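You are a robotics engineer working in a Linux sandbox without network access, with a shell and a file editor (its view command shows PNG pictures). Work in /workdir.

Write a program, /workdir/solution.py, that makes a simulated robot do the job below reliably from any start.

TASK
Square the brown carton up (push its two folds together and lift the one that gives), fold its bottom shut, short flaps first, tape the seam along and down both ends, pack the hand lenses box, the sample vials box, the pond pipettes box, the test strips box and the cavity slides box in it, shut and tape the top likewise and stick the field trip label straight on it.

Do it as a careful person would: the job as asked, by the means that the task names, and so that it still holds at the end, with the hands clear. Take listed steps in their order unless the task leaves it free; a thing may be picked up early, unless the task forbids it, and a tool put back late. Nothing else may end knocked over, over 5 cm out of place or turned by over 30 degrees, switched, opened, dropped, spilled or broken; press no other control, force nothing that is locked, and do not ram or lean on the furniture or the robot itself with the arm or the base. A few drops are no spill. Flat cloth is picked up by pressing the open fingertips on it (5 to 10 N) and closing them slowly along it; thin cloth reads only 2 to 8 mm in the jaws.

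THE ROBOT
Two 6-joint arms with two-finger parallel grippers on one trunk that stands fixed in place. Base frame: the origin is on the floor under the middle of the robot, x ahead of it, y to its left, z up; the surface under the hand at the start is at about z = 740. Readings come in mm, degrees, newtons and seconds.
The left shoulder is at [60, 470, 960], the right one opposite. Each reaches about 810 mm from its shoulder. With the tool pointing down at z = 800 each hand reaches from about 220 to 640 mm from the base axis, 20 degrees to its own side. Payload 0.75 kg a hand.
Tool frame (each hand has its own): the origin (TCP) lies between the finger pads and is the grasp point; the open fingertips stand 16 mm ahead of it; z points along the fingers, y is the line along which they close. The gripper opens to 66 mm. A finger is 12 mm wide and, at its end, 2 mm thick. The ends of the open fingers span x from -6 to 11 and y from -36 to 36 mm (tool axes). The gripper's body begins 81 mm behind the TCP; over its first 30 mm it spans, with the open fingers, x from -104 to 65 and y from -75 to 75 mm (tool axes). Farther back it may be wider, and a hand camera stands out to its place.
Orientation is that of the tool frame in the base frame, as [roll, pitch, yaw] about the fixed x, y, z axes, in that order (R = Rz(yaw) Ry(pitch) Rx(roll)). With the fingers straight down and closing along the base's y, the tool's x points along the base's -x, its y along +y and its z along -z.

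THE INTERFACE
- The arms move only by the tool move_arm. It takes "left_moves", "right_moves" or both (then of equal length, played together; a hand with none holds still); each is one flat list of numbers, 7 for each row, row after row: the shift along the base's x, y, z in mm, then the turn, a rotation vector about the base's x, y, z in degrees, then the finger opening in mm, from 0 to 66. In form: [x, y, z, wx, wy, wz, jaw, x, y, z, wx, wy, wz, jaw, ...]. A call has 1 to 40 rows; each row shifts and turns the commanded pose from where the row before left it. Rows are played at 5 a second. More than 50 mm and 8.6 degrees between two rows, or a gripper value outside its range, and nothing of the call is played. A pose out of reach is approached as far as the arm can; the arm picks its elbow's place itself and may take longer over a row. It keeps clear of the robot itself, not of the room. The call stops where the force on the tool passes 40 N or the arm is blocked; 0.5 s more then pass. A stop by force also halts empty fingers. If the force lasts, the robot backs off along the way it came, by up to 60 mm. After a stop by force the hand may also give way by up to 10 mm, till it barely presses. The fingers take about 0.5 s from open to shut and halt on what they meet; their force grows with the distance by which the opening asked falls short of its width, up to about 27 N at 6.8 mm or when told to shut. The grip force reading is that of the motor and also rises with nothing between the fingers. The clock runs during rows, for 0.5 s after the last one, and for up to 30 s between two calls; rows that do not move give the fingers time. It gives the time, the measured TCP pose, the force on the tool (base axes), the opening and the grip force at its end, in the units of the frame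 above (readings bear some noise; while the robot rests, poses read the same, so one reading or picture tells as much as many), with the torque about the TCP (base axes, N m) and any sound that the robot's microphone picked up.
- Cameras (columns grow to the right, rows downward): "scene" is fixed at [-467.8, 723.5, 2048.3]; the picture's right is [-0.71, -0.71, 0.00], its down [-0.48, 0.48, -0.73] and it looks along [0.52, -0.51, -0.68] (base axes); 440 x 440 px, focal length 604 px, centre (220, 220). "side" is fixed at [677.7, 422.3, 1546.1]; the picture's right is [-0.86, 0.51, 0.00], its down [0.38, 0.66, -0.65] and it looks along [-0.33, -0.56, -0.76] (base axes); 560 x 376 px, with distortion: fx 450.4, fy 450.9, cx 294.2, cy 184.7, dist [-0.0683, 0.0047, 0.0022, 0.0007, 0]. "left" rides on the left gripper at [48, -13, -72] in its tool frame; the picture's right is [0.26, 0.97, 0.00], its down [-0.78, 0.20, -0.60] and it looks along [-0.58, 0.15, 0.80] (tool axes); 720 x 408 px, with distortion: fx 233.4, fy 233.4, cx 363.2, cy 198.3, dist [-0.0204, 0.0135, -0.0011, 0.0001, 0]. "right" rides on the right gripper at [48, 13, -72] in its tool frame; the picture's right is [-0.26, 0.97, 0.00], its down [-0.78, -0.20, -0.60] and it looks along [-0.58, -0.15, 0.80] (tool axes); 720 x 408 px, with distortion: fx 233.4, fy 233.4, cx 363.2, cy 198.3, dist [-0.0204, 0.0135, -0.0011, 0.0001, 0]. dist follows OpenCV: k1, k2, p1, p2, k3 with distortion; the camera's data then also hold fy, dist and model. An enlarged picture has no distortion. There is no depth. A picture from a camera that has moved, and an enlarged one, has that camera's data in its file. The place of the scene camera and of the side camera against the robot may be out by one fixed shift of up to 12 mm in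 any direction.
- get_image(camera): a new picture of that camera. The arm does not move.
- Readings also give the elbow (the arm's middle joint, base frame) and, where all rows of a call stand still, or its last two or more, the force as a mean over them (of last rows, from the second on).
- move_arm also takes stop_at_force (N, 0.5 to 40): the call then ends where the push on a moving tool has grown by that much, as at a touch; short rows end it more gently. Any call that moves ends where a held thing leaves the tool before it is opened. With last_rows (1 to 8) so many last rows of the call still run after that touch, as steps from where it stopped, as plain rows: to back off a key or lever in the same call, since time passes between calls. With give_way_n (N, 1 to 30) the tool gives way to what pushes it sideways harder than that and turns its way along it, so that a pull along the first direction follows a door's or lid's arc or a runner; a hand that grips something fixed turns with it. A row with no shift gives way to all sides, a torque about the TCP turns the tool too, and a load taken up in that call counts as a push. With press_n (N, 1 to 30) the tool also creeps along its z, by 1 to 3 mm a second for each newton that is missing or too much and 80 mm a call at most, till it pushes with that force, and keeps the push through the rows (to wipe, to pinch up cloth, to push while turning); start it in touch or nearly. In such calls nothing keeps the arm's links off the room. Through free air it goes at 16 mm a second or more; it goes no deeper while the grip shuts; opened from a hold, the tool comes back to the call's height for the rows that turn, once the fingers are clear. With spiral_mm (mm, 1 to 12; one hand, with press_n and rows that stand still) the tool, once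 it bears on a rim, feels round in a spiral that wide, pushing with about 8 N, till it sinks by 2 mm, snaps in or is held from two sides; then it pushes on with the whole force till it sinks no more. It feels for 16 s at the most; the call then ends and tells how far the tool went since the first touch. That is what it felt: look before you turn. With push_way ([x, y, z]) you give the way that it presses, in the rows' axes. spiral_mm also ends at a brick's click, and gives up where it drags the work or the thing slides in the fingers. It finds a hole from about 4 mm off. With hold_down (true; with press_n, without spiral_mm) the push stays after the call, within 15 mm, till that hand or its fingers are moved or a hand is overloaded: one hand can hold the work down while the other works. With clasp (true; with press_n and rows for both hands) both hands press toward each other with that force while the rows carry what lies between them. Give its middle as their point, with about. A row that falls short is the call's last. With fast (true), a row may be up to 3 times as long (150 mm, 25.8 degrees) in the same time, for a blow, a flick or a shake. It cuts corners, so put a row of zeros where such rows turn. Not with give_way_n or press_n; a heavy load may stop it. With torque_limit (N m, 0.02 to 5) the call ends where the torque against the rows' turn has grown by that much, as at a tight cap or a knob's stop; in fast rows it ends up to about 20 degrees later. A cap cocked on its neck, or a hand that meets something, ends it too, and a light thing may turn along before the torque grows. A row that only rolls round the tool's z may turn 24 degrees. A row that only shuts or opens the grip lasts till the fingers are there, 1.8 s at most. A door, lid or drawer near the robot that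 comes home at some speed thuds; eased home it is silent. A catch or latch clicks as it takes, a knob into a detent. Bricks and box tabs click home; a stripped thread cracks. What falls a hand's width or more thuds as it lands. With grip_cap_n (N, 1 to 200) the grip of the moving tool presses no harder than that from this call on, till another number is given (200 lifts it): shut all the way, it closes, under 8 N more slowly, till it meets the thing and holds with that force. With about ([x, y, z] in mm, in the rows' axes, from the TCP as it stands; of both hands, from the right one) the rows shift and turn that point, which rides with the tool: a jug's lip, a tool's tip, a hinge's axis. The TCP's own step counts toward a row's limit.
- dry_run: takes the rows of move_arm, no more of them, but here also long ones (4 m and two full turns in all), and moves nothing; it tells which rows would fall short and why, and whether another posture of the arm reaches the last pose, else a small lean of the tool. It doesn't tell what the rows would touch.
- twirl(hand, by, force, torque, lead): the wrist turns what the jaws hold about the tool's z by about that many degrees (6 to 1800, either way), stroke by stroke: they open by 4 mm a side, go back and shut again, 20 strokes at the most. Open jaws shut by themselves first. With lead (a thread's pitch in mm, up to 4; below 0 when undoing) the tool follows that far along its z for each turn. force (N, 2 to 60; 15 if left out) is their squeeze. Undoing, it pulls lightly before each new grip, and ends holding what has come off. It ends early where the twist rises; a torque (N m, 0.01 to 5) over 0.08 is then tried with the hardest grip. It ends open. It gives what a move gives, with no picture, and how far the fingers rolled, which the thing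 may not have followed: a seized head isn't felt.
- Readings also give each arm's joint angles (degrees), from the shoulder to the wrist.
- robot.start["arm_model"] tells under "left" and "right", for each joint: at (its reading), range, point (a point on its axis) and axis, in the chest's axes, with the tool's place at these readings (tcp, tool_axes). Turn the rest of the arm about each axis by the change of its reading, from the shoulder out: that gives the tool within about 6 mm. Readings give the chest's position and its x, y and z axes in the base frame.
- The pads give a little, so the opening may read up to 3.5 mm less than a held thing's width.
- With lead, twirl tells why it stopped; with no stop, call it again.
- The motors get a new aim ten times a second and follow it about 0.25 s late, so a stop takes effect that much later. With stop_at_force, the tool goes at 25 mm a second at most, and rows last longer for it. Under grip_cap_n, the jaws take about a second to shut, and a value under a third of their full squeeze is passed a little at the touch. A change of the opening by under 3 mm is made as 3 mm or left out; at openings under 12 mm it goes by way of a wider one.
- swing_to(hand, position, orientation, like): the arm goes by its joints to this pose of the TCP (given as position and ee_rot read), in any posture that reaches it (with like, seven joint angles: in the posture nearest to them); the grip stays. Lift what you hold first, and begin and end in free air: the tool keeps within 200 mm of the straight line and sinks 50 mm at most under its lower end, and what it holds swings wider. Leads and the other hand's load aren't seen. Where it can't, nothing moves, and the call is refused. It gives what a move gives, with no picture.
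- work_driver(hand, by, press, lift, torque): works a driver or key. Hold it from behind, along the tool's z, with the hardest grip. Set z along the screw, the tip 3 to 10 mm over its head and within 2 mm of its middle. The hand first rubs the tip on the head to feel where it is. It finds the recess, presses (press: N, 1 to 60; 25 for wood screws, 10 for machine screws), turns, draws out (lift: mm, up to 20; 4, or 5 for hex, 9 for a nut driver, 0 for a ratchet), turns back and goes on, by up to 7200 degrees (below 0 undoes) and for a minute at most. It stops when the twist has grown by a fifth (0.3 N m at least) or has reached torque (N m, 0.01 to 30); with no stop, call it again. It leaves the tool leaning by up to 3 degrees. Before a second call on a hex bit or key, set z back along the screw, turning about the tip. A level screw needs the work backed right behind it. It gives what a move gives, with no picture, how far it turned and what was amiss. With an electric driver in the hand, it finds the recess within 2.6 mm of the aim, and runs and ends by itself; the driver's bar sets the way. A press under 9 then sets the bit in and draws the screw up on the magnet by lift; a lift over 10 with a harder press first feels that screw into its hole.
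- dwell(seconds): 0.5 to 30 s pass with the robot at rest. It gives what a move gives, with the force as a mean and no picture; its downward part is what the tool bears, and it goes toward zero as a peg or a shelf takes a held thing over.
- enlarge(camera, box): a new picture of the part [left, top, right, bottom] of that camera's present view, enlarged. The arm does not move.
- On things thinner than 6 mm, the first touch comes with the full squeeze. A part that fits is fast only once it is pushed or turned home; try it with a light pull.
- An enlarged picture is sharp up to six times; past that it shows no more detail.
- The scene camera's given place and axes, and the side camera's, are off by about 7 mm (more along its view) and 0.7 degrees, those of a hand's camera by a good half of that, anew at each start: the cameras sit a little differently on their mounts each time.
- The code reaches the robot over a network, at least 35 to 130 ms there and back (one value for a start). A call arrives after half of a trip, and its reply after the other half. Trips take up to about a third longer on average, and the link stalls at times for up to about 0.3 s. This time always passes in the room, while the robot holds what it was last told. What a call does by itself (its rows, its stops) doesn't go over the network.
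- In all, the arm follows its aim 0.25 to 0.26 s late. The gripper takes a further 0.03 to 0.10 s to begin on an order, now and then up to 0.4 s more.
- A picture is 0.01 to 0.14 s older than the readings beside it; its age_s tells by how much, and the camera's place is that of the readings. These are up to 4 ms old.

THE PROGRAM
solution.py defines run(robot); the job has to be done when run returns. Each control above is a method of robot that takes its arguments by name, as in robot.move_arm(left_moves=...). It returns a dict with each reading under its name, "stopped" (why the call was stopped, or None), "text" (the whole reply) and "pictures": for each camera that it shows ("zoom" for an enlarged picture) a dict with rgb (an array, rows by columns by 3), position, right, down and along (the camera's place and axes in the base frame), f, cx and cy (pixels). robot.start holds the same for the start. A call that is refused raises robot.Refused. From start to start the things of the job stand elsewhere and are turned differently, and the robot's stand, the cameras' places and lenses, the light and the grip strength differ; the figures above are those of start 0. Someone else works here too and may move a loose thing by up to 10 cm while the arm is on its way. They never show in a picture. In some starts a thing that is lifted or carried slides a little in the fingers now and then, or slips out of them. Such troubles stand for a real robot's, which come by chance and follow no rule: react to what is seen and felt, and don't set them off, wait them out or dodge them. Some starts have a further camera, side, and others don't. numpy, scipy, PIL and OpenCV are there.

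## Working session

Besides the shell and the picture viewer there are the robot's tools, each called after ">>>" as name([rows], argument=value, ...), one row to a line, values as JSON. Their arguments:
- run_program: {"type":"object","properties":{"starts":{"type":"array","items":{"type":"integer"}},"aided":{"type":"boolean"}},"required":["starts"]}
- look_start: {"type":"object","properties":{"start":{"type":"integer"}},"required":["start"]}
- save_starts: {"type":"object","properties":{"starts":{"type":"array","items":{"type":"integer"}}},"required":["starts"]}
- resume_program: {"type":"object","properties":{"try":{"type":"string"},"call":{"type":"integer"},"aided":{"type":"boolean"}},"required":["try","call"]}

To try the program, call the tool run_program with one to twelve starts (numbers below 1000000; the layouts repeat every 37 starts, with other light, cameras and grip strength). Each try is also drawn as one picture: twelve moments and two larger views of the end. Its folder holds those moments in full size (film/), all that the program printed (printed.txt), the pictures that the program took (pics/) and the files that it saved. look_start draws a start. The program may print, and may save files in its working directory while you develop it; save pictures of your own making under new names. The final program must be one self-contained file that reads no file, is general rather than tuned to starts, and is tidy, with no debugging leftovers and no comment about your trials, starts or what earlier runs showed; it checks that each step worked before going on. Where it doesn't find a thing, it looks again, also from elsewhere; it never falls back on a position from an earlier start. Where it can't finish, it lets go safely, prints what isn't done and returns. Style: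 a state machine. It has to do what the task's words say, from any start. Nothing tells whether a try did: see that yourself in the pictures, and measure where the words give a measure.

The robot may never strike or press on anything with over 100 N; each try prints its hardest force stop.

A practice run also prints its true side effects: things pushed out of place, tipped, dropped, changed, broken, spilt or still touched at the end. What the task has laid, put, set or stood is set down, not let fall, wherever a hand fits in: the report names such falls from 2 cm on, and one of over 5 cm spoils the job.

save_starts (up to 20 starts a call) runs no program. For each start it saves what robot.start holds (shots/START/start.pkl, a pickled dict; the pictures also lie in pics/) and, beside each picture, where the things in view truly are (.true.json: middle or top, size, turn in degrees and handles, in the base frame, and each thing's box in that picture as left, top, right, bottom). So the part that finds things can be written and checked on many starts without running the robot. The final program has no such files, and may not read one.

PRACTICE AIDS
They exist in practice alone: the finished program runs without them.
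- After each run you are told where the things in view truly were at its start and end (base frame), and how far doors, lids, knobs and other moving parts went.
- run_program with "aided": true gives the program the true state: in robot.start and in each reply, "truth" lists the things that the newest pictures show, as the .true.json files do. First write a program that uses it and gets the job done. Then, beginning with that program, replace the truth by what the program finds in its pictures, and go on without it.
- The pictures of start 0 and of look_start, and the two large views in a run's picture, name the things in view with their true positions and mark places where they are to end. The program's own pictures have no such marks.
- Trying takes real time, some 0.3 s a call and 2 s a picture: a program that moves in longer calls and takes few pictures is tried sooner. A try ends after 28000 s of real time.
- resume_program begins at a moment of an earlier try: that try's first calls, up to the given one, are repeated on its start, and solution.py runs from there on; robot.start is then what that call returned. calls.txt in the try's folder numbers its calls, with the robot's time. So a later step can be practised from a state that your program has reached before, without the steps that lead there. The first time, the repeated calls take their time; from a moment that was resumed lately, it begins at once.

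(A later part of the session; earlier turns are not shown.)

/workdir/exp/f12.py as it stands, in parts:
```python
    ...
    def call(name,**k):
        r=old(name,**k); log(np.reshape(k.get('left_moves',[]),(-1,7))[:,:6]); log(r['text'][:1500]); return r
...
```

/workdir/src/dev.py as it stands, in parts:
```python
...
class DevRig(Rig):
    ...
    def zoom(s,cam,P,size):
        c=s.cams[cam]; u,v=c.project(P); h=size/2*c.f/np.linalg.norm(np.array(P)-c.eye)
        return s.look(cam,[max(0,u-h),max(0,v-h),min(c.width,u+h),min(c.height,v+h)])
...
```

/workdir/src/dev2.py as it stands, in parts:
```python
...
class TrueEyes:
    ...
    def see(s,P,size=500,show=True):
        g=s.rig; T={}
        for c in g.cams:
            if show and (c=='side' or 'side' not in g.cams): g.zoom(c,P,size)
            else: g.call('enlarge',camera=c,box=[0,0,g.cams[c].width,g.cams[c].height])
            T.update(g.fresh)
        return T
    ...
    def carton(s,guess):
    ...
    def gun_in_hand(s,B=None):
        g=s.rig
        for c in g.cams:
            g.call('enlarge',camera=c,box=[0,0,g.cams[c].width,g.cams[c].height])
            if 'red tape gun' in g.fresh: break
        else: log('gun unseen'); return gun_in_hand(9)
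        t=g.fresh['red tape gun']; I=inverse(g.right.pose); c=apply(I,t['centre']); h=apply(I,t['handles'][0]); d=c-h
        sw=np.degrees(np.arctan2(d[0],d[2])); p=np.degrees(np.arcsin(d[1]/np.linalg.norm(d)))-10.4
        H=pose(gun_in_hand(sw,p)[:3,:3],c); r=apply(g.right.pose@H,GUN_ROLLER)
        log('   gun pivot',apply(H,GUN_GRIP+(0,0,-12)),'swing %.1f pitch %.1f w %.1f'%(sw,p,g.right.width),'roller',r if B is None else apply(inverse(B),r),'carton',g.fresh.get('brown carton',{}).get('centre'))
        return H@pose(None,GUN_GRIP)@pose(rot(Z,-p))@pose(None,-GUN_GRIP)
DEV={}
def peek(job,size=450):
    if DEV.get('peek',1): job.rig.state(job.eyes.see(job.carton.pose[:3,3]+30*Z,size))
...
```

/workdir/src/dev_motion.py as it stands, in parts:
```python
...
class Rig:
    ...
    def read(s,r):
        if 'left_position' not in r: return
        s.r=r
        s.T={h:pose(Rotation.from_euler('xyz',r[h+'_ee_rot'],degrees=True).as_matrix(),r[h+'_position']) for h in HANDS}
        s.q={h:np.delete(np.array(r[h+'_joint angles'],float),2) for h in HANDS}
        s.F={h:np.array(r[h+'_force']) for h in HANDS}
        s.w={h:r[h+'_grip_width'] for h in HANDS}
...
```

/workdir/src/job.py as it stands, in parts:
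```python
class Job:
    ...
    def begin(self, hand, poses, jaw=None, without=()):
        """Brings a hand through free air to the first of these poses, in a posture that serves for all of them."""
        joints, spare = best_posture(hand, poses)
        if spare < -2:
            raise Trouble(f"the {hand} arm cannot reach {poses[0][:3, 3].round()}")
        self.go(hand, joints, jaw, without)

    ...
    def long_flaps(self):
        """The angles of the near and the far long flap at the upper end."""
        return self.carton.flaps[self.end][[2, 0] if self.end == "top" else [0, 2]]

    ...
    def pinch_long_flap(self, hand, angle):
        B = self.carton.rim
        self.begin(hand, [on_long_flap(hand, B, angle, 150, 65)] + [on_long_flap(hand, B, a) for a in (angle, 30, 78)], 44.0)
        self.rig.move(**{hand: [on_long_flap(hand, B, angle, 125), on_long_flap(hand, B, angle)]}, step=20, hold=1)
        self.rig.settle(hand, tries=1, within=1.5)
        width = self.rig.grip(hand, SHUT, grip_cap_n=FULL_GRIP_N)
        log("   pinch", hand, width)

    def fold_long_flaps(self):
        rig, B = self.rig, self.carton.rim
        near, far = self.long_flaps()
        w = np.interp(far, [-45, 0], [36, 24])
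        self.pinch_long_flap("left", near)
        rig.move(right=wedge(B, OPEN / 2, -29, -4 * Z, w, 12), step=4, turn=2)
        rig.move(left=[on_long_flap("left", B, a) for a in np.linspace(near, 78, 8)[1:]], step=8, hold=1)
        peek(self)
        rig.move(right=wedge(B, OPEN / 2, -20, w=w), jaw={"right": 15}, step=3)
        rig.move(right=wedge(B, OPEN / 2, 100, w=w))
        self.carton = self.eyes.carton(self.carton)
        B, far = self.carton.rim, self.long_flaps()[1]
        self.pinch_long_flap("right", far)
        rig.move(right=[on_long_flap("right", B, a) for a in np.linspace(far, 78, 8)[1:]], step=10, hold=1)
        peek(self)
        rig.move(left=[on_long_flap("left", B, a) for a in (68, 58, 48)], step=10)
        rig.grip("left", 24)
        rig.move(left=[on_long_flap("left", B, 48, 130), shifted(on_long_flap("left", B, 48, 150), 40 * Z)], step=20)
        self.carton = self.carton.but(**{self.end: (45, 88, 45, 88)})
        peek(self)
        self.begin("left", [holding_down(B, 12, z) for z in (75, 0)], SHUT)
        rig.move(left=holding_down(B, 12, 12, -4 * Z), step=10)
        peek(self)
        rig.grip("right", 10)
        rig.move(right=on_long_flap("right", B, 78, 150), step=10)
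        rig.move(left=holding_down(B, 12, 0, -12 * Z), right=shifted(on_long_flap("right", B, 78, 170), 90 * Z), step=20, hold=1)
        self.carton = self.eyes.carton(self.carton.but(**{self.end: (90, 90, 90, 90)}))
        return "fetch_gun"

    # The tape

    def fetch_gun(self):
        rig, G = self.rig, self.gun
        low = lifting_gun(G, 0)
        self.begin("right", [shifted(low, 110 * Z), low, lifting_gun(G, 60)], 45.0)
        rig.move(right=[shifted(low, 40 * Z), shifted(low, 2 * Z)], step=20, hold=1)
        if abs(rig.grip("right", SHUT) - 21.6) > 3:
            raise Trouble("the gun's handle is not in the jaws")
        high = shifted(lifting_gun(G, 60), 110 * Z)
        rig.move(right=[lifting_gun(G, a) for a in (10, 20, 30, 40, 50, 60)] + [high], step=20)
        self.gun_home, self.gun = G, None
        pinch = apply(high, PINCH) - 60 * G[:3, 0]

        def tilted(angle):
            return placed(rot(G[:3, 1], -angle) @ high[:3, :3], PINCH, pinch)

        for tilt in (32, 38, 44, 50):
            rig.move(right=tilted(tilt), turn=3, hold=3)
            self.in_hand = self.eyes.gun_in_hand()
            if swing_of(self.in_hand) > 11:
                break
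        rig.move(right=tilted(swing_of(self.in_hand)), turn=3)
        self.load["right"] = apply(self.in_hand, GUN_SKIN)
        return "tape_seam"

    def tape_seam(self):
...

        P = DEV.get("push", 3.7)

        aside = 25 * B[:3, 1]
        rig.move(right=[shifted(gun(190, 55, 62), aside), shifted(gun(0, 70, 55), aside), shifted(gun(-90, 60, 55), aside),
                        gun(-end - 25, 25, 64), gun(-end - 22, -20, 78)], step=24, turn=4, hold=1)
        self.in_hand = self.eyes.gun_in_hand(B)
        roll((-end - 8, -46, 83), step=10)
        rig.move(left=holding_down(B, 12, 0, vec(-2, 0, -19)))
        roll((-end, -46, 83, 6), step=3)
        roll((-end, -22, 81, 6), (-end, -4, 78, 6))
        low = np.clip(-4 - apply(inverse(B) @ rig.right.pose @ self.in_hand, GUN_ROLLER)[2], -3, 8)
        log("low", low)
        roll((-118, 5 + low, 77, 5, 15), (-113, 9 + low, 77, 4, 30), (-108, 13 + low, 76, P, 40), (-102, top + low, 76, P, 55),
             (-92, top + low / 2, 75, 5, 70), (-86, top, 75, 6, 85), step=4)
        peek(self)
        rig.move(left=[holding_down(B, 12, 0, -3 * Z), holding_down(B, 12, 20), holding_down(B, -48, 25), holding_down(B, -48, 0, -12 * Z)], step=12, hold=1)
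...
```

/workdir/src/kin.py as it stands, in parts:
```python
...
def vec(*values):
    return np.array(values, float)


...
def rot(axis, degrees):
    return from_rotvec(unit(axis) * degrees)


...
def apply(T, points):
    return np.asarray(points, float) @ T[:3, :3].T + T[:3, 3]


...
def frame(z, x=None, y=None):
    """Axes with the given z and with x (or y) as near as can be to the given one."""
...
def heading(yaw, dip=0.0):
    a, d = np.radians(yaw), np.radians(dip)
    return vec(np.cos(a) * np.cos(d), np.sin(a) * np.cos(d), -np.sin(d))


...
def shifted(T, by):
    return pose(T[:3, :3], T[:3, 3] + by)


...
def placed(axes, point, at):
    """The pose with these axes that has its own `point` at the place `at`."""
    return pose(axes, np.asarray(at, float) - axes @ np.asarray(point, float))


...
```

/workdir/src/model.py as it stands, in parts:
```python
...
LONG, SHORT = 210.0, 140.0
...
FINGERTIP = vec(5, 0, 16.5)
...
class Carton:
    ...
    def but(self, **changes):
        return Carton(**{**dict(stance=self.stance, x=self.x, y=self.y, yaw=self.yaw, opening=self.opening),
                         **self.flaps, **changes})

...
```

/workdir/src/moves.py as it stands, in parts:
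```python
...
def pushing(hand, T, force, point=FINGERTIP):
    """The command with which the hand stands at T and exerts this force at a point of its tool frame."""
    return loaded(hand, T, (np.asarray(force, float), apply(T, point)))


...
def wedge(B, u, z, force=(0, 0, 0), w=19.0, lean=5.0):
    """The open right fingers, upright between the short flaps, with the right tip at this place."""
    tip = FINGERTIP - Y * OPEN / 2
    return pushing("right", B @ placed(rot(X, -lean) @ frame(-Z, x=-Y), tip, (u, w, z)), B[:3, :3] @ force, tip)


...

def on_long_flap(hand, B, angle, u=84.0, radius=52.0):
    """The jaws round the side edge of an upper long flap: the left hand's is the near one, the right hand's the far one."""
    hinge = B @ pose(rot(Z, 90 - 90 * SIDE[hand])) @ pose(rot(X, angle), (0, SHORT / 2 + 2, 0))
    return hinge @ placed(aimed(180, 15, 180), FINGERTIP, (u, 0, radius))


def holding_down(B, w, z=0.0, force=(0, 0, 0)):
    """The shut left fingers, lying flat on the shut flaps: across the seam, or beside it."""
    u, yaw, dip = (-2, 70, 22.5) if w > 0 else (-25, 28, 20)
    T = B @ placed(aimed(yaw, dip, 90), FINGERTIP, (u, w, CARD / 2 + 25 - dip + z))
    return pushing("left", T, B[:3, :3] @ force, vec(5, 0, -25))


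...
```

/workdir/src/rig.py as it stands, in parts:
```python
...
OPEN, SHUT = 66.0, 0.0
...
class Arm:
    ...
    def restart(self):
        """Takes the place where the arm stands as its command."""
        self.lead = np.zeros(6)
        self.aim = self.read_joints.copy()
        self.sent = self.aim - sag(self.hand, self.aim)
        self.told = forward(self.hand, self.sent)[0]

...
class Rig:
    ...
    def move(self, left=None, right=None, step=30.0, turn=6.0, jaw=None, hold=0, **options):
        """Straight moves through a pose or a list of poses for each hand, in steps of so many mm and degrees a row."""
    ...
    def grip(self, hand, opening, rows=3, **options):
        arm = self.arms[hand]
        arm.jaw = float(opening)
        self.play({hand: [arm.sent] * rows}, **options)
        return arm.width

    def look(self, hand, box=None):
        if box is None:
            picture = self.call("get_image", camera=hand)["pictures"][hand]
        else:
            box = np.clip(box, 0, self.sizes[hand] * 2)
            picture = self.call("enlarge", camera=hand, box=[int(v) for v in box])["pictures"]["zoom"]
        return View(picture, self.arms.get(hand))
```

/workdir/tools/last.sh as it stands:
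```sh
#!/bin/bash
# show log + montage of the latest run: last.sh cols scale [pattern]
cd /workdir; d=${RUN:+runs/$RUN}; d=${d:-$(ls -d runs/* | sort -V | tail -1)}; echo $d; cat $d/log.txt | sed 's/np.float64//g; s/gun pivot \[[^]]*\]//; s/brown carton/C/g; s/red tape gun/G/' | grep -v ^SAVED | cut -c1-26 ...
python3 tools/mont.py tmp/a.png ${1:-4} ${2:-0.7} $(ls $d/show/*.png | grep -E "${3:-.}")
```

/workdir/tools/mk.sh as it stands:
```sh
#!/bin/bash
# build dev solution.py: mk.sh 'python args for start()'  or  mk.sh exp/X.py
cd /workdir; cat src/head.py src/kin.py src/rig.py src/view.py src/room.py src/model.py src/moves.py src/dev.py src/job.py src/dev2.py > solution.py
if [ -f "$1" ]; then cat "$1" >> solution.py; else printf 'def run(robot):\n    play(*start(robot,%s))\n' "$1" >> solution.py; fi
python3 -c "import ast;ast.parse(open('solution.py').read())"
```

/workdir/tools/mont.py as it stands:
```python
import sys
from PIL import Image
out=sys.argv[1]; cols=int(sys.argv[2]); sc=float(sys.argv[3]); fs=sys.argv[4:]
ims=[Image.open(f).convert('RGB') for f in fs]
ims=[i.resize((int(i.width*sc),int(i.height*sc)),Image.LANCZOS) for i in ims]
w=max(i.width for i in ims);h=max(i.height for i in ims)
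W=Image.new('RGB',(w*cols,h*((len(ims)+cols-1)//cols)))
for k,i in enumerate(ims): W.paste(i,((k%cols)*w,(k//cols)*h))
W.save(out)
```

```bash
cd /workdir; tools/last.sh 5 0.6 side | cut -c1-220
```

```text
runs/085_start8
== put_gun_back 209 t0
    swing 17.5 pitch -1.6 w 21.8 roller [ 564.8 -555.5  796.8] carton [260.0, -160.0, 858.0]
== turn_upright 214 t346
   TRUTH {'C': ([260.0, -160.0, 858.0], -86.0, 90), 'G': ([445.0, -518.0, 769.0], 10.0, 0)} Bb=90 Bw=92 Fb=90 Lb=90 Rb=90 Rt=-0 Rw=88
   CARTON bottom up [ 331.6 -157.2  -85.9] open 87.9 res [0.7 0.9 1. ] dz -0.5
   TRUTH {'C': ([388.0, -154.0, 798.0], -92.0, 90)} Bw=92 Fb=90 Lb=90 Lt=0 Lw=88 Rb=90 Rt=-0 Rw=88
   TRUTH {'C': ([386.0, -155.0, 789.0], -91.0, 90)} Bt=2 Ft=-0 Lb=90 Lt=0 Lw=88 Rb=90 Rt=-0 Rw=88
   CARTON upright [ 314.  -156.2  -90.7] open 87.9 res [0.2 1.2 1. ] dz 0.6
== splay_flaps 231 t0
   TRUTH {'C': ([385.0, -154.0, 789.0], -91.0, 90)} Bt=2 Ft=-0 Lb=90 Lt=-60 Lw=88 Rb=90 Rt=-78 Rw=88
   TRUTH {'C': ([386.0, -148.0, 789.0], -90.0, 90)} Bt=2 Bw=92 Ft=-0 Lb=90 Lt=-29 Lw=88 Rt=-38 Rw=88
   CARTON upright [ 314.1 -150.4  -90. ] open 87.9 res [0.9 0.6 1.5] dz 0.8
   TRUTH {'C': ([389.0, -141.0, 789.0], -89.0, 90)} Bb=90 Bt=-73 Bw=92 Fb=90 Ft=-99 Lb=90 Lt=-29 Lw=88
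   TRUTH {'C': ([384.0, -144.0, 789.0], -90.0, 90)} Bb=90 Bt=-35 Bw=92 Fb=90 Ft=-50 Lt=-29 Lw=88 Rt=-38
   CARTON upright [ 312.6 -146.5  -89.8] open 87.9 res [1.4 0.5 1.5] dz 0.7
== pack_boxes 249 t0
   put hand lenses [-1.5  2.  -3.5]
   put hand lenses [-1.1  0.1 -1.1]
   TRUTH {'C': ([384.0, -144.0, 789.0], -90.0, 90)} Bb=90 Bt=-35 Bw=92 Fb=90 Ft=-50 Lb=90 Lt=-29 Lw=88
   CARTON upright [ 312.7 -146.3  -89.8] open 87.9 res [1.3 0.7 1.4] dz 0.5
== pack_boxes 278 t0
   put sample vials [-0.9  0.4 -2.1]
   put sample vials [-0.7 -1.  -2.6]
   TRUTH {'C': ([384.0, -144.0, 789.0], -90.0, 90)} Bt=-35 Bw=92 Fb=90 Ft=-50 Lt=-29 Rb=90 Rt=-38 Rw=88
   CARTON upright [ 312.5 -146.1  -89.8] open 87.9 res [0.7 1.2 1.5] dz 0.7
== pack_boxes 305 t0
   put pond pipettes [-0.3  2.  -2.8]
   put pond pipettes [ 0.3 -0.6 -2. ]
   TRUTH {'C': ([384.0, -144.0, 789.0], -90.0, 90)} Bt=-35 Bw=92 Fb=90 Ft=-50 Lt=-29 Lw=88 Rt=-38 Rw=88
   CARTON upright [ 312.5 -146.2  -89.8] open 87.9 res [0.7 0.6 1.5] dz 0.7
== pack_boxes 333 t0
   put test strips [0.1 0.4 3.6]
   put test strips [-0.3 -0.3 -1.6]
   TRUTH {'C': ([384.0, -144.0, 789.0], -90.0, 90)} Bb=90 Bt=-35 Bw=92 Ft=-50 Lb=90 Lt=-29 Lw=88 Rt=-38
   CARTON upright [ 312.6 -146.3  -89.8] open 87.9 res [0.6 0.7 1.5] dz 0.7
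== pack_boxes 362 t0
   put cavity slides [-1.5  0.6 -2.6]
   put cavity slides [-1.5 -1.4 -2.7]
   TRUTH {'C': ([384.0, -144.0, 789.0], -90.0, 90)} Bb=90 Bt=-35 Bw=92 Ft=-50 Lt=-29 Rb=90 Rt=-38 Rw=88
   CARTON upright [ 312.6 -146.1  -89.7] open 87.9 res [0.6 1.1 1.5] dz 0.7
== pack_boxes 390 t0
== fold_short_flaps 392 t674
   TRUTH {'C': ([384.0, -144.0, 789.0], -90.0, 90)} Bt=-35 Bw=92 Ft=-50 Lb=90 Lt=27 Lw=88 Rb=90 Rt=23 Rw=88
   TRUTH {'C': ([385.0, -144.0, 789.0], -90.0, 90)} Bw=92 Fb=90 Ft=-50 Lb=90 Lt=106 Lw=88 Rb=90 Rt=99 Rw=88
   CARTON upright [ 312.9 -147.   -89.7] open 87.9 res [0.9 1.  0.7] dz 0.3
tip [ -2.   31.9 -33.5]
   TRUTH {'C': ([385.0, -144.0, 789.0], -90.0, 90)} Bb=90 Bw=92 Fb=90 Ft=-50 Lb=90 Lt=109 Lw=88 Rb=90 Rt=107
   CARTON upright [ 313.  -147.1  -89.7] open 87.9 res [1.  1.1 0.6] dz 0.3
   TRUTH {'C': ([385.0, -144.0, 789.0], -90.0, 90)} Bb=90 Bw=92 Fb=90 Ft=-50 Lb=90 Lt=108 Lw=88 Rb=90 Rt=106
   CARTON upright [ 313.  -147.   -89.7] open 87.9 res [1.  1.1 0.8] dz 0.3
== fold_long_flaps 410 t0
412 t706 l p[206.2   7.5 876.5] e[-4.7 53.8  0.4] F[-2.  6.  3.] w44.5  left hand out of reach, approached as far as the arm can=row 2 (row 2: the arm would meet the robot's body; short by 12.0 mm and 0.0 degrees)
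   pinch left 0.0
415 t709 l p[207.3   4.1 875.2] e[-83.4  50.   30.5] F[-2.  7.  4.] w0.0  left hand out of reach, approached as far as the arm can=row 1 (row 1: the arm would meet the robot's body; short by 5.0 mm and 1.0 degrees)
   TRUTH {'C': ([386.0, -144.0, 789.0], -89.0, 90)} Bb=90 Bw=92 Fb=90 Ft=-50 Lb=90 Lt=109 Lw=88 Rb=90 Rt=107
   TRUTH {'C': ([386.0, -144.0, 789.0], -89.0, 90)} Bt=-35 Bw=92 Fb=90 Ft=-50 Lb=90 Lt=64 Lw=88 Rt=62 Rw=88
   CARTON upright [ 314.5 -147.7  -89.4] open 87.9 res [0.7 0.9 1.3] dz 0.5
422 t719 r p[ 436.6 -314.9  874.1] e[-1.2 -1.2 -1.1] F[-4.  1.  3.] w44.8  heard=thud
   pinch right 2.5
426 t728 r p[ 361.9 -256.8  878.1] e[24.6 -8.1 33.5] F[-0. -2.  0.] w17.6 stopped in row 26 (right hand): the arm was blocked; the commanded pose is now the measured one
TROUBLE dev: stopped
   TRUTH {'C': ([376.0, -156.0, 789.0], -97.0, 90)} Bt=-35 Bw=90 Fb=90 Ft=6 Lt=65 Lw=90 Rb=90 Rt=62 Rw=90
```

View /workdir/tmp/a.png

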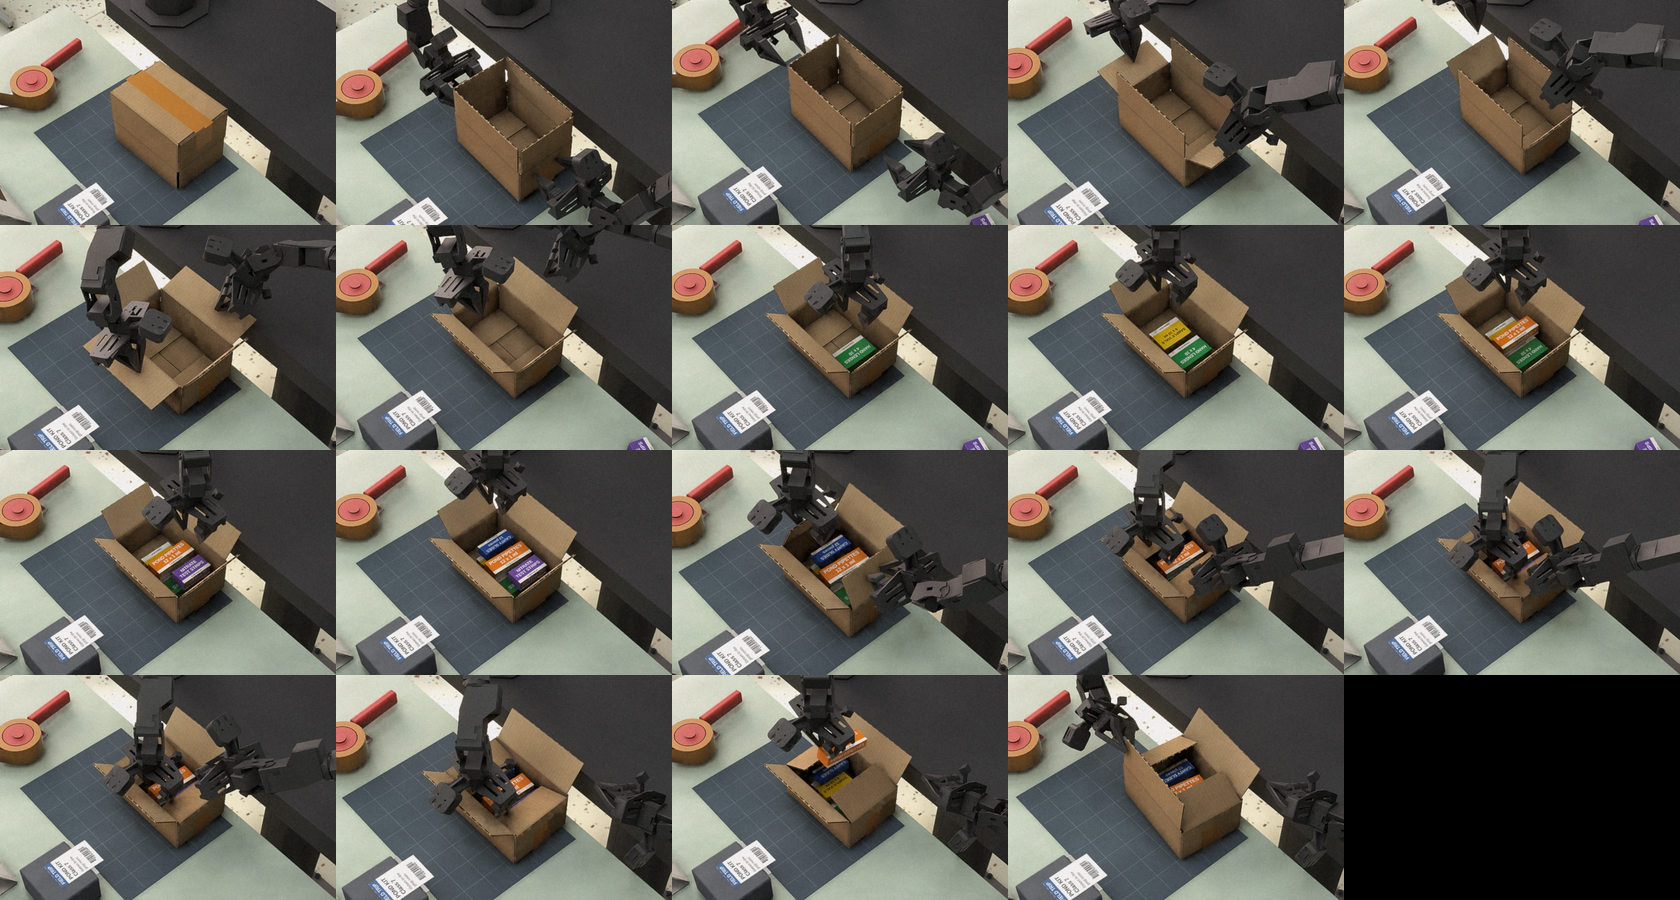

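```bash
cd /workdir
python3 - <<'E'
def sub(f,a,b,n=1):
    s=open(f).read(); assert a in s,(f,a); open(f,'w').write(s.replace(a,b,n))
sub('src/moves.py','def on_long_flap(','''def on_near_flap(B, angle, off=0.0, force=0.0):
    """The edge of the left fingers on the outer face of the near long flap."""
    flap, edge = rot(X, -angle), FINGERTIP + 5 * X
    at = vec(0, -SHORT / 2 - 2, 0) + flap @ vec(-50, -2 - off, 58)
    return pushing("left", B @ placed(frame(heading(0, 45), x=Y), edge, at), B[:3, :3] @ flap @ Y * force, edge)


def on_long_flap(''')
m='src/job.py'; s=open(m).read()
i=s.index('    def fold_long_flaps('); j=s.index('        self.begin("left", [holding_down(B, 12, z) for z in (75, 0)], SHUT)')
s=s[:i]+'''    def fold_long_flaps(self):
        rig, B = self.rig, self.carton.rim
        near, far = self.long_flaps()
        w, empty = np.interp(far, [-45, 0], [36, 24]), self.end == "bottom"
        if empty:
            self.pinch_long_flap("left", near)
            arc = [on_long_flap("left", B, a) for a in np.linspace(near, 78, 8)[1:]]
        else:
            arc = [on_near_flap(B, a, force=np.interp(a - near, [0, 20], [0, 4.5])) for a in np.linspace(near, 90, 11)]
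            self.begin("left", [shifted(on_near_flap(B, near, 22), 60 * Z)] + arc, SHUT)
            rig.move(left=on_near_flap(B, near, 14), step=20)
        rig.move(right=wedge(B, OPEN / 2, -29, -4 * Z, w, 12), step=4, turn=2)
        rig.move(left=arc, step=8, hold=1)
        peek(self)
        rig.move(right=wedge(B, OPEN / 2, -20, w=w), jaw={"right": 54}, step=3)
        rig.move(right=wedge(B, OPEN / 2, 100, w=w))
        self.carton = self.eyes.carton(self.carton)
        B, far = self.carton.rim, self.long_flaps()[1]
        self.pinch_long_flap("right", far)
        rig.move(right=[on_long_flap("right", B, a) for a in np.linspace(far, 78, 11)[1:]], step=10, hold=1)
        peek(self)
        if empty:
            rig.move(left=[on_long_flap("left", B, a) for a in (68, 58, 48)], step=10)
            rig.grip("left", 24)
            rig.move(left=[on_long_flap("left", B, 48, 130), shifted(on_long_flap("left", B, 48, 150), 40 * Z)], step=20)
        else:
            rig.move(left=shifted(rig.left.pose, 70 * Z), step=15)
        self.carton = self.carton.but(**{self.end: (45, 88, 45, 88)})
        peek(self)
'''+s[j:]
open(m,'w').write(s)
E
tools/mk.sh "'085_start8',410"
```

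```text
(no output)
```

>>> resume_program(try="085_start8", call=410, aided=true)

```text
start 8: the program ran to its end; ended at 812 s after 85 calls; force stops 0; side effects: pond box front top is still touched; pond box back top is still touched; picture: runs/086_start8/film.png
truly, at the start (base frame, mm): brown carton middle [390.0, -133.0, 743.0], turned -90.0 degrees; hand lenses box middle [283.0, 62.0, 756.0], turned -134.0 degrees; brown carton inside top [350.0, -133.0, 815.0], turned -90.0 degrees; sample vials box middle [438.0, 75.0, 757.0], turned 179.0 degrees; pond pipettes box middle [421.0, 240.0, 754.0], turned -88.0 degrees; test strips box middle [286.0, 250.0, 753.0], turned -109.0 degrees; cavity slides box middle [590.0, 115.0, 751.0], turned 120.0 degrees; field trip label middle [598.0, -108.0, 815.0], turned -90.0 degrees; brown carton back wall middle [390.0, -273.0, 752.0], turned to 178.0 degrees (shut 90.0, open 0.0); brown carton back top flap middle [471.0, -273.0, 752.0], turned to 0.0 degrees (shut 90.0, open 0.0); brown carton front top flap middle [471.0, -133.0, 743.0], turned to 0.0 degrees (shut 90.0, open 0.0); brown carton left wall middle [390.0, -98.0, 750.0], turned to 2.0 degrees (shut 90.0, open 0.0); brown carton back bottom flap middle [309.0, -273.0, 752.0], turned to 0.0 degrees (shut 90.0, open 0.0); brown carton left top flap middle [467.0, -98.0, 750.0], turned to 0.0 degrees (shut 90.0, open 0.0); brown carton front bottom flap middle [309.0, -133.0, 743.0], turned to 0.0 degrees (shut 90.0, open 0.0); brown carton left bottom flap middle [313.0, -98.0, 750.0], turned to 0.0 degrees (shut 90.0, open 0.0)
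truly, at the end (base frame, mm): brown carton middle [385.0, -153.0, 789.0], turned -92.0 degrees; hand lenses box middle [313.0, -111.0, 765.0], turned -1.0 degrees; sample vials box middle [310.0, -182.0, 765.0], turned -2.0 degrees; pond pipettes box middle [307.0, -150.0, 795.0], turned 178.0 degrees; test strips box middle [296.0, -99.0, 794.0], turned 179.0 degrees; cavity slides box middle [294.0, -202.0, 794.0], turned -2.0 degrees; field trip label middle [598.0, -108.0, 815.0], turned -90.0 degrees; brown carton back top flap middle [277.0, -155.0, 835.0], turned to 88.8 degrees (shut 90.0, open 0.0); brown carton front top flap middle [349.0, -152.0, 836.0], turned to 88.3 degrees (shut 90.0, open 0.0); brown carton left top flap middle [316.0, -82.0, 831.0], turned to 89.6 degrees (shut 90.0, open 0.0); brown carton right top flap middle [310.0, -224.0, 831.0], turned to 89.6 degrees (shut 90.0, open 0.0); brown carton back wall middle [241.0, -154.0, 789.0], turned to 92.2 degrees (shut 90.0, open 0.0); brown carton back bottom flap middle [277.0, -155.0, 743.0], turned to 90.0 degrees (shut 90.0, open 0.0); brown carton front bottom flap middle [349.0, -152.0, 743.0], turned to 90.0 degrees (shut 90.0, open 0.0); brown carton left wall middle [316.0, -46.0, 789.0], turned to 87.8 degrees (shut 90.0, open 0.0); brown carton left bottom flap middle [316.0, -82.0, 747.0], turned to 89.7 degrees (shut 90.0, open 0.0)
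truly, parts that move: brown carton back wall turns from 90 (shut) to 0 (open) degrees: 178 at the start, 92.1 to 178 on the way, 92.2 at the end; brown carton back top flap turns from 90 (shut) to 0 (open) degrees: 0 at the start, -72.7 to 90.9 on the way, 88.8 at the end; brown carton front top flap turns from 90 (shut) to 0 (open) degrees: 0 at the start, -98.9 to 90.3 on the way, 88.3 at the end; brown carton left wall turns from 90 (shut) to 0 (open) degrees: 2 at the start, 2 to 87.9 on the way, 87.8 at the end; brown carton back bottom flap turns from 90 (shut) to 0 (open) degrees: 0 at the start, 0 to 90.3 on the way, 90 at the end; brown carton left top flap turns from 90 (shut) to 0 (open) degrees: 0 at the start, -60.2 to 109.4 on the way, 89.6 at the end; brown carton front bottom flap turns from 90 (shut) to 0 (open) degrees: 0 at the start, 0 to 90.3 on the way, 90 at the end; brown carton left bottom flap turns from 90 (shut) to 0 (open) degrees: 0 at the start, 0 to 89.9 on the way, 89.7 at the end
```

```bash
cd /workdir; tools/last.sh 4 0.7 side | cut -c1-220
```

```text
runs/086_start8
== fold_long_flaps 410 t0
   TRUTH {'C': ([389.0, -145.0, 789.0], -90.0, 90)} Bb=90 Bt=91 Bw=92 Fb=90 Ft=-50 Lb=90 Lt=109 Lw=88 Rt=106
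   TRUTH {'C': ([388.0, -147.0, 789.0], -91.0, 90)} Bb=90 Bt=90 Bw=92 Fb=90 Ft=-50 Lb=90 Lt=90 Lw=88 Rt=90
   CARTON upright [ 316.8 -148.7  -90.4] open 87.9 res [1.2 0.8 1. ] dz 0.5
   pinch right 2.5
   TRUTH {'C': ([388.0, -149.0, 789.0], -91.0, 90)} Bt=90 Bw=92 Ft=78 Lb=90 Lt=90 Lw=88 Rb=90 Rt=90 Rw=88
   TRUTH {'C': ([388.0, -149.0, 789.0], -91.0, 90)} Bt=52 Bw=92 Fb=90 Ft=78 Lt=89 Lw=88 Rb=90 Rt=88 Rw=88
   TRUTH {'C': ([388.0, -149.0, 789.0], -91.0, 90)} Bb=90 Bt=78 Bw=92 Fb=90 Ft=78 Lt=89 Rb=90 Rt=89 Rw=88
   TRUTH {'C': ([386.0, -152.0, 789.0], -92.0, 90)} Bb=90 Bt=90 Bw=92 Fb=90 Ft=89 Lb=90 Lt=90 Lw=88 Rt=90
   CARTON upright [ 313.8 -151.9  -91.8] open 87.9 res [1.2 1.1 1. ] dz 0.4
== fetch_gun 439 t0
gun unseen
gun unseen
gun unseen
gun unseen
== tape_seam 456 t768
gun unseen
(-129.0, -46, 83)gun unseen
463 t777 l p[ 313.9 -146.9  844.4] e[  3.3 -11.8  40.5] F[-1. -2. 18.] w0.0  left hand out of reach, approached as far as the arm can=row 1 (row 1: the arm would meet the robot's body; short by 13.0 mm and 1.0 degrees)
(-121.0, -46, 83, 6)gun unseen
(-121.0, -4, 78, 6)gun unseen
low 3.902671088957163
(-86, 14.0, 75, 6, 85)gun unseen
   TRUTH {'C': ([386.0, -152.0, 789.0], -92.0, 90)} Bb=90 Bt=90 Bw=92 Fb=90 Ft=89 Lb=90 Lt=90 Lw=88 Rt=90
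475 t787 l p[ 313.5 -147.3  844.2] e[ 60.5 -41.3  20.2] F[ 1. -8. 18.] w0.0  left hand out of reach, approached as far as the arm can=row 1 (row 1: the arm would meet the robot's body; short by 4.0 mm and 1.0 degrees)
(90, 14.0, 14, 6, 90)gun unseen
   TRUTH {'C': ([384.0, -153.0, 789.0], -92.0, 90)} Bb=90 Bt=90 Bw=92 Fb=90 Ft=90 Lb=90 Lt=90 Lw=88 Rt=90
   CARTON upright [ 312.5 -153.4  -91.7] open 87.8 res [0.6 1.3 1. ] dz 0.5
(127, -20, 12)gun unseen
(121.0, -26, 14, 4.5, 180)gun unseen
(121.0, -50, 25, 4.5, 180)gun unseen
(123.0, -54, 62, 4.5, 180)gun unseen
493 t812 r p[ 288.6 -381.4 1087.9] e[-1.7 -0.4 -0.1] F[-0. -0. -2.] w0.0 stopped in row 10 (right hand): the held thing left the tool; the commanded pose is now the measured one
TROUBLE dev: stopped
   TRUTH {'C': ([385.0, -153.0, 789.0], -92.0, 90)} Bb=90 Bt=89 Bw=92 Fb=90 Ft=88 Lb=90 Lt=90 Lw=88 Rt=90
```

View /workdir/tmp/a.png

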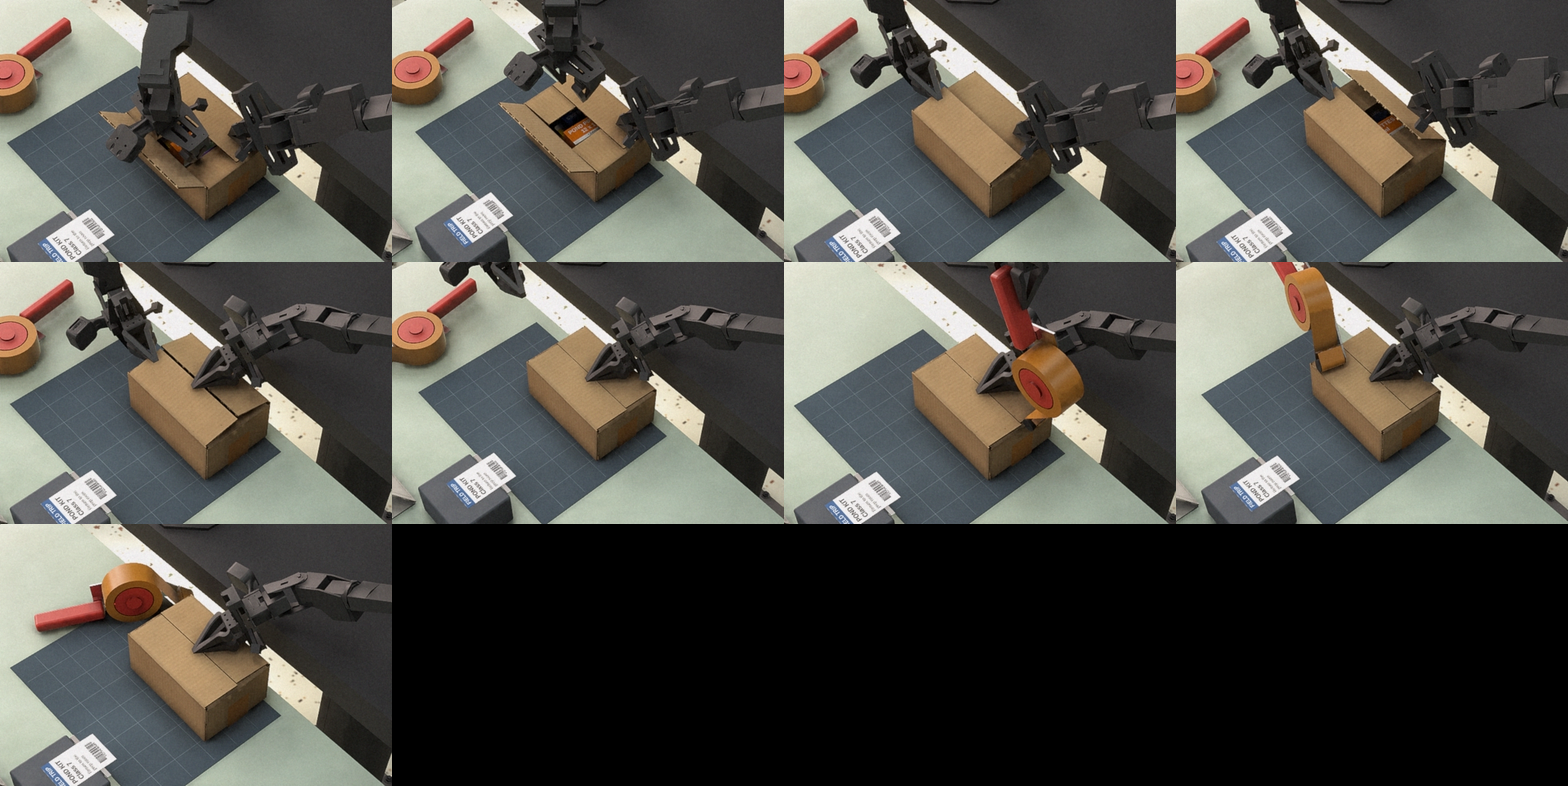

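```bash
cd /workdir
python3 - <<'E'
def sub(f,a,b,n=1):
    s=open(f).read(); assert a in s,(f,a); open(f,'w').write(s.replace(a,b,n))
sub('src/dev2.py','''        for c in g.cams:
            g.call('enlarge',camera=c,box=[0,0,g.cams[c].width,g.cams[c].height])
            if 'red tape gun' in g.fresh: break''','''        for c in list(g.cams)[::-1]:
            try: g.zoom(c,apply(g.right.pose,(20,0,110)),330)
            except Exception as e: continue
            if 'red tape gun' in g.fresh: break''')
sub('src/dev2.py',"        t=g.fresh['red tape gun']; I=","        t=g.fresh['red tape gun']\n        if DEV.get('gunpics'): g.fresh={}; v=g.look('right'); v.truth={'red tape gun':t}; pickle.dump(dict(v.__dict__),open(f'pics/gun{g.n:04d}.pkl','wb'))\n        I=")
sub('src/job.py','''        rig.move(left=holding_down(B, 12, 0, vec(-2, 0, -19)))''','''        if self.end == "bottom":
            rig.move(left=holding_down(B, 12, 0, vec(-2, 0, -19)))''')
sub('src/job.py','''        rig.move(right=[shifted(low, 40 * Z), shifted(low, 2 * Z)], step=20, hold=1)''','''        rig.look("right")
        rig.move(right=[shifted(low, 40 * Z), shifted(low, 2 * Z)], step=20, hold=1)''')
E
tools/mk.sh "'086_start8',439,gunpics=1"
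```

```text
(no output)
```

>>> resume_program(try="086_start8", call=439, aided=true)

```text
start 8: the program ran to its end; ended at 824 s after 62 calls; force stops 0; side effects: none; picture: runs/087_start8/film.png
truly, at the start (base frame, mm): brown carton middle [390.0, -133.0, 743.0], turned -90.0 degrees; hand lenses box middle [283.0, 62.0, 756.0], turned -134.0 degrees; brown carton inside top [350.0, -133.0, 815.0], turned -90.0 degrees; sample vials box middle [438.0, 75.0, 757.0], turned 179.0 degrees; pond pipettes box middle [421.0, 240.0, 754.0], turned -88.0 degrees; test strips box middle [286.0, 250.0, 753.0], turned -109.0 degrees; cavity slides box middle [590.0, 115.0, 751.0], turned 120.0 degrees; field trip label middle [598.0, -108.0, 815.0], turned -90.0 degrees; brown carton back wall middle [390.0, -273.0, 752.0], turned to 178.0 degrees (shut 90.0, open 0.0); brown carton back top flap middle [471.0, -273.0, 752.0], turned to 0.0 degrees (shut 90.0, open 0.0); brown carton front top flap middle [471.0, -133.0, 743.0], turned to 0.0 degrees (shut 90.0, open 0.0); brown carton left wall middle [390.0, -98.0, 750.0], turned to 2.0 degrees (shut 90.0, open 0.0); brown carton back bottom flap middle [309.0, -273.0, 752.0], turned to 0.0 degrees (shut 90.0, open 0.0); brown carton left top flap middle [467.0, -98.0, 750.0], turned to 0.0 degrees (shut 90.0, open 0.0); brown carton front bottom flap middle [309.0, -133.0, 743.0], turned to 0.0 degrees (shut 90.0, open 0.0); brown carton left bottom flap middle [313.0, -98.0, 750.0], turned to 0.0 degrees (shut 90.0, open 0.0)
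truly, at the end (base frame, mm): brown carton middle [385.0, -135.0, 789.0], turned -94.0 degrees; sample vials box middle [309.0, -161.0, 765.0], turned -4.0 degrees; pond pipettes box middle [307.0, -130.0, 795.0], turned 175.0 degrees; test strips box middle [299.0, -78.0, 794.0], turned 176.0 degrees; cavity slides box middle [292.0, -181.0, 794.0], turned -4.0 degrees; field trip label middle [598.0, -108.0, 815.0], turned -90.0 degrees; brown carton back top flap middle [277.0, -133.0, 835.0], turned to 90.0 degrees (shut 90.0, open 0.0); brown carton back wall middle [241.0, -130.0, 789.0], turned to 92.2 degrees (shut 90.0, open 0.0); brown carton left top flap middle [320.0, -62.0, 831.0], turned to 89.7 degrees (shut 90.0, open 0.0); brown carton front top flap middle [349.0, -133.0, 835.0], turned to 90.1 degrees (shut 90.0, open 0.0); brown carton right top flap middle [307.0, -204.0, 831.0], turned to 89.7 degrees (shut 90.0, open 0.0); brown carton left wall middle [321.0, -26.0, 789.0], turned to 87.8 degrees (shut 90.0, open 0.0); brown carton right wall middle [305.0, -239.0, 789.0], turned to 87.8 degrees (shut 90.0, open 0.0); red tape gun middle [456.0, -517.0, 769.0], turned 10.0 degrees; label feeder middle [631.0, -108.0, 777.0], turned -90.0 degrees; carton leaflet middle [789.0, -398.0, 873.0], turned -90.0 degrees
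truly, parts that move: brown carton back wall turns from 90 (shut) to 0 (open) degrees: 178 at the start, 92.1 to 178 on the way, 92.2 at the end; brown carton back top flap turns from 90 (shut) to 0 (open) degrees: 0 at the start, -35 to 90.9 on the way, 90 at the end; brown carton front top flap turns from 90 (shut) to 0 (open) degrees: 0 at the start, -51.5 to 90.3 on the way, 90.1 at the end; brown carton left wall turns from 90 (shut) to 0 (open) degrees: 2 at the start, 2 to 87.9 on the way, 87.8 at the end; brown carton back bottom flap turns from 90 (shut) to 0 (open) degrees: 0 at the start, 0 to 90 on the way, 90 at the end; brown carton left top flap turns from 90 (shut) to 0 (open) degrees: 0 at the start, 0 to 108.8 on the way, 89.7 at the end; brown carton front bottom flap turns from 90 (shut) to 0 (open) degrees: 0 at the start, 0 to 90.1 on the way, 90 at the end; brown carton left bottom flap turns from 90 (shut) to 0 (open) degrees: 0 at the start, 0 to 89.8 on the way, 89.7 at the end
```

```bash
cd /workdir; tools/last.sh 3 0.75 right | cut -c1-200; ls runs/087_start8/show | tr '\n' ' '
```

```text
runs/087_start8
== fetch_gun 439 t0
    swing -0.3 pitch -0.4 w 21.6 roller [ 565.1 -549.1  863.3] carton [386.0, -152.0, 789.0]
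    swing 10.4 pitch -0.3 w 21.6 roller [ 550.7 -549.   854.7] carton [386.0, -152.0, 789.0]
    swing 13.1 pitch -0.8 w 21.6 roller [ 561.8 -549.2  862.1] carton [386.0, -152.0, 789.0]
== tape_seam 454 t766
    swing 14.0 pitch -0.8 w 21.6 roller [-142.1   -3.6  -26.4] carton [386.0, -152.0, 789.0]
(-129.0, -46, 83)    swing 14.1 pitch -1.0 w 21.6 roller [-126.9    0.2  -45. ] carton [386.0, -152.0, 789.0]
(-121.0, -46, 83, 6)    swing 15.6 pitch 6.1 w 22.7 roller [-121.3   -1.8  -47.3] carton [386.0, -152.0, 789.0]
464 t779 r p[ 309.2  -48.1 1074.8] e[-6.5  7.7 -8.8] F[ 7. 19.  1.] w22.7  heard=rip, snap, rip
(-121.0, -4, 78, 6)    swing 16.2 pitch 6.3 w 22.7 roller [-121.    -5.2   -9.3] carton [386.0, -152.0, 789.0]
low 4.28534292495678
467 t783 r p[ 305.7  -97.6 1096.9] e[0.  0.7 1.8] F[5. 9. 6.] w21.6  heard=snap, rip
(-86, 14.0, 75, 6, 85)    swing 15.6 pitch 0.4 w 21.6 roller [-88.2  -4.3  13.6] carton [386.0, -152.0, 789.0]
   TRUTH {'C': ([386.0, -152.0, 789.0], -92.0, 90), 'G': ([315.0, -52.0, 998.0], 93.0, 91)} Bt=90 Bw=92 Ft=90 Lb=90 Lt=90 Lw=88 Rt=90 Rw=88
472 t787 l p[ 253.8 -112.   861.9] e[ 0.9 -6.  37.8] F[ 1. -8. -7.] w0.0  left hand out of reach, approached as far as the arm can=row 14 (row 14: the arm would meet the robot's body; short by 18.0 mm
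473 t795 r p[ 293.2 -472.   939.7] e[ 0.   1.2 -1.2] F[-3.  6.  1.] w22.1  heard=rip, rip, rip, rip, rip
(90, 14.0, 14, 6, 90)    swing 14.7 pitch 3.2 w 22.1 roller [87.9 -3.7 12.1] carton [386.0, -152.0, 789.0]
   TRUTH {'C': ([386.0, -152.0, 789.0], -92.0, 90), 'G': ([305.0, -365.0, 931.0], 89.0, 90)} Bt=90 Bw=92 Ft=90 Lb=90 Lt=90 Lw=88 Rt=90 Rw=88
   CARTON upright [ 313.7 -152.1  -91.9] open 87.8 res [1.3 1.  1. ] dz 0.6
(127, -20, 12)    swing 14.8 pitch -1.5 w 21.6 roller [124.3  -2.5 -21.5] carton [386.0, -152.0, 789.0]
(121.0, -26, 14, 4.5, 180)    swing 14.5 pitch -2.2 w 21.8 roller [109.1  -3.4 -14.4] carton [385.0, -143.0, 789.0]
(121.0, -50, 25, 4.5, 180)    swing 14.3 pitch -1.8 w 21.8 roller [107.4  -2.2 -37.8] carton [385.0, -142.0, 789.0]
487 t809 r p[ 288.2 -358.4 1015.8] e[-2.2 -2.5 -3.4] F[ 1. -1. -8.] w22.1  heard=snap
(123.0, -54, 62, 4.5, 180)    swing 14.9 pitch -4.1 w 22.1 roller [105.3  -3.2 -48.9] carton [385.0, -135.0, 789.0]
(181.0, 20, 70)    swing 14.2 pitch -4.4 w 22.1 roller [195.   -0.2  13.4] carton [385.0, -135.0, 789.0]
493 t813 l p[ 254.3 -110.9  865.1] e[  5.    2.6 -41.6] F[ 1. -3. -4.] w0.0  left hand out of reach, approached as far as the arm can=row 1 (row 1: the arm would meet the robot's body; short by 28.0 m
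   TRUTH {'C': ([385.0, -135.0, 789.0], -94.0, 90), 'G': ([301.0, -338.0, 998.0], 91.0, 91)} Bt=90 Bw=92 Ft=90 Lb=90 Lt=90 Lw=88 Rt=90 Rw=88
== put_gun_back 495 t0
    swing 18.6 pitch -1.5 w 21.8 roller [ 562.9 -554.4  783.9] carton [385.0, -135.0, 789.0]
== stick_label 501 t824
0441_right.png 0446_side.png 0447_right.png 0449_side.png 0450_right.png 0452_side.png 0453_right.png 0456_side.png 0457_right.png 0459_side.png 0460_right.png 0462_side.png 0463_right.png 0465_side.png 0466_right.png 0468_side.png 0469_right.png 0471_side.png 0474_side.png 0475_right.png 0477_side.png 0479_side.png 0480_right.png 0482_side.png 0483_right.png 0485_side.png 0486_right.png 0488_side.png 0489_right.png 0491_side.png 0492_right.png 0495_side.png 0497_side.png 0498_right.png 
```

```bash
cd /workdir; python3 tools/mont.py tmp/a.png 3 0.8 runs/087_start8/show/{0441_right,0447_right,0453_right,0457_right,0462_side,0465_side,0468_side,0474_side,0475_right,0483_right,0489_right,0495_side}.png
```

```text
(no output)
```

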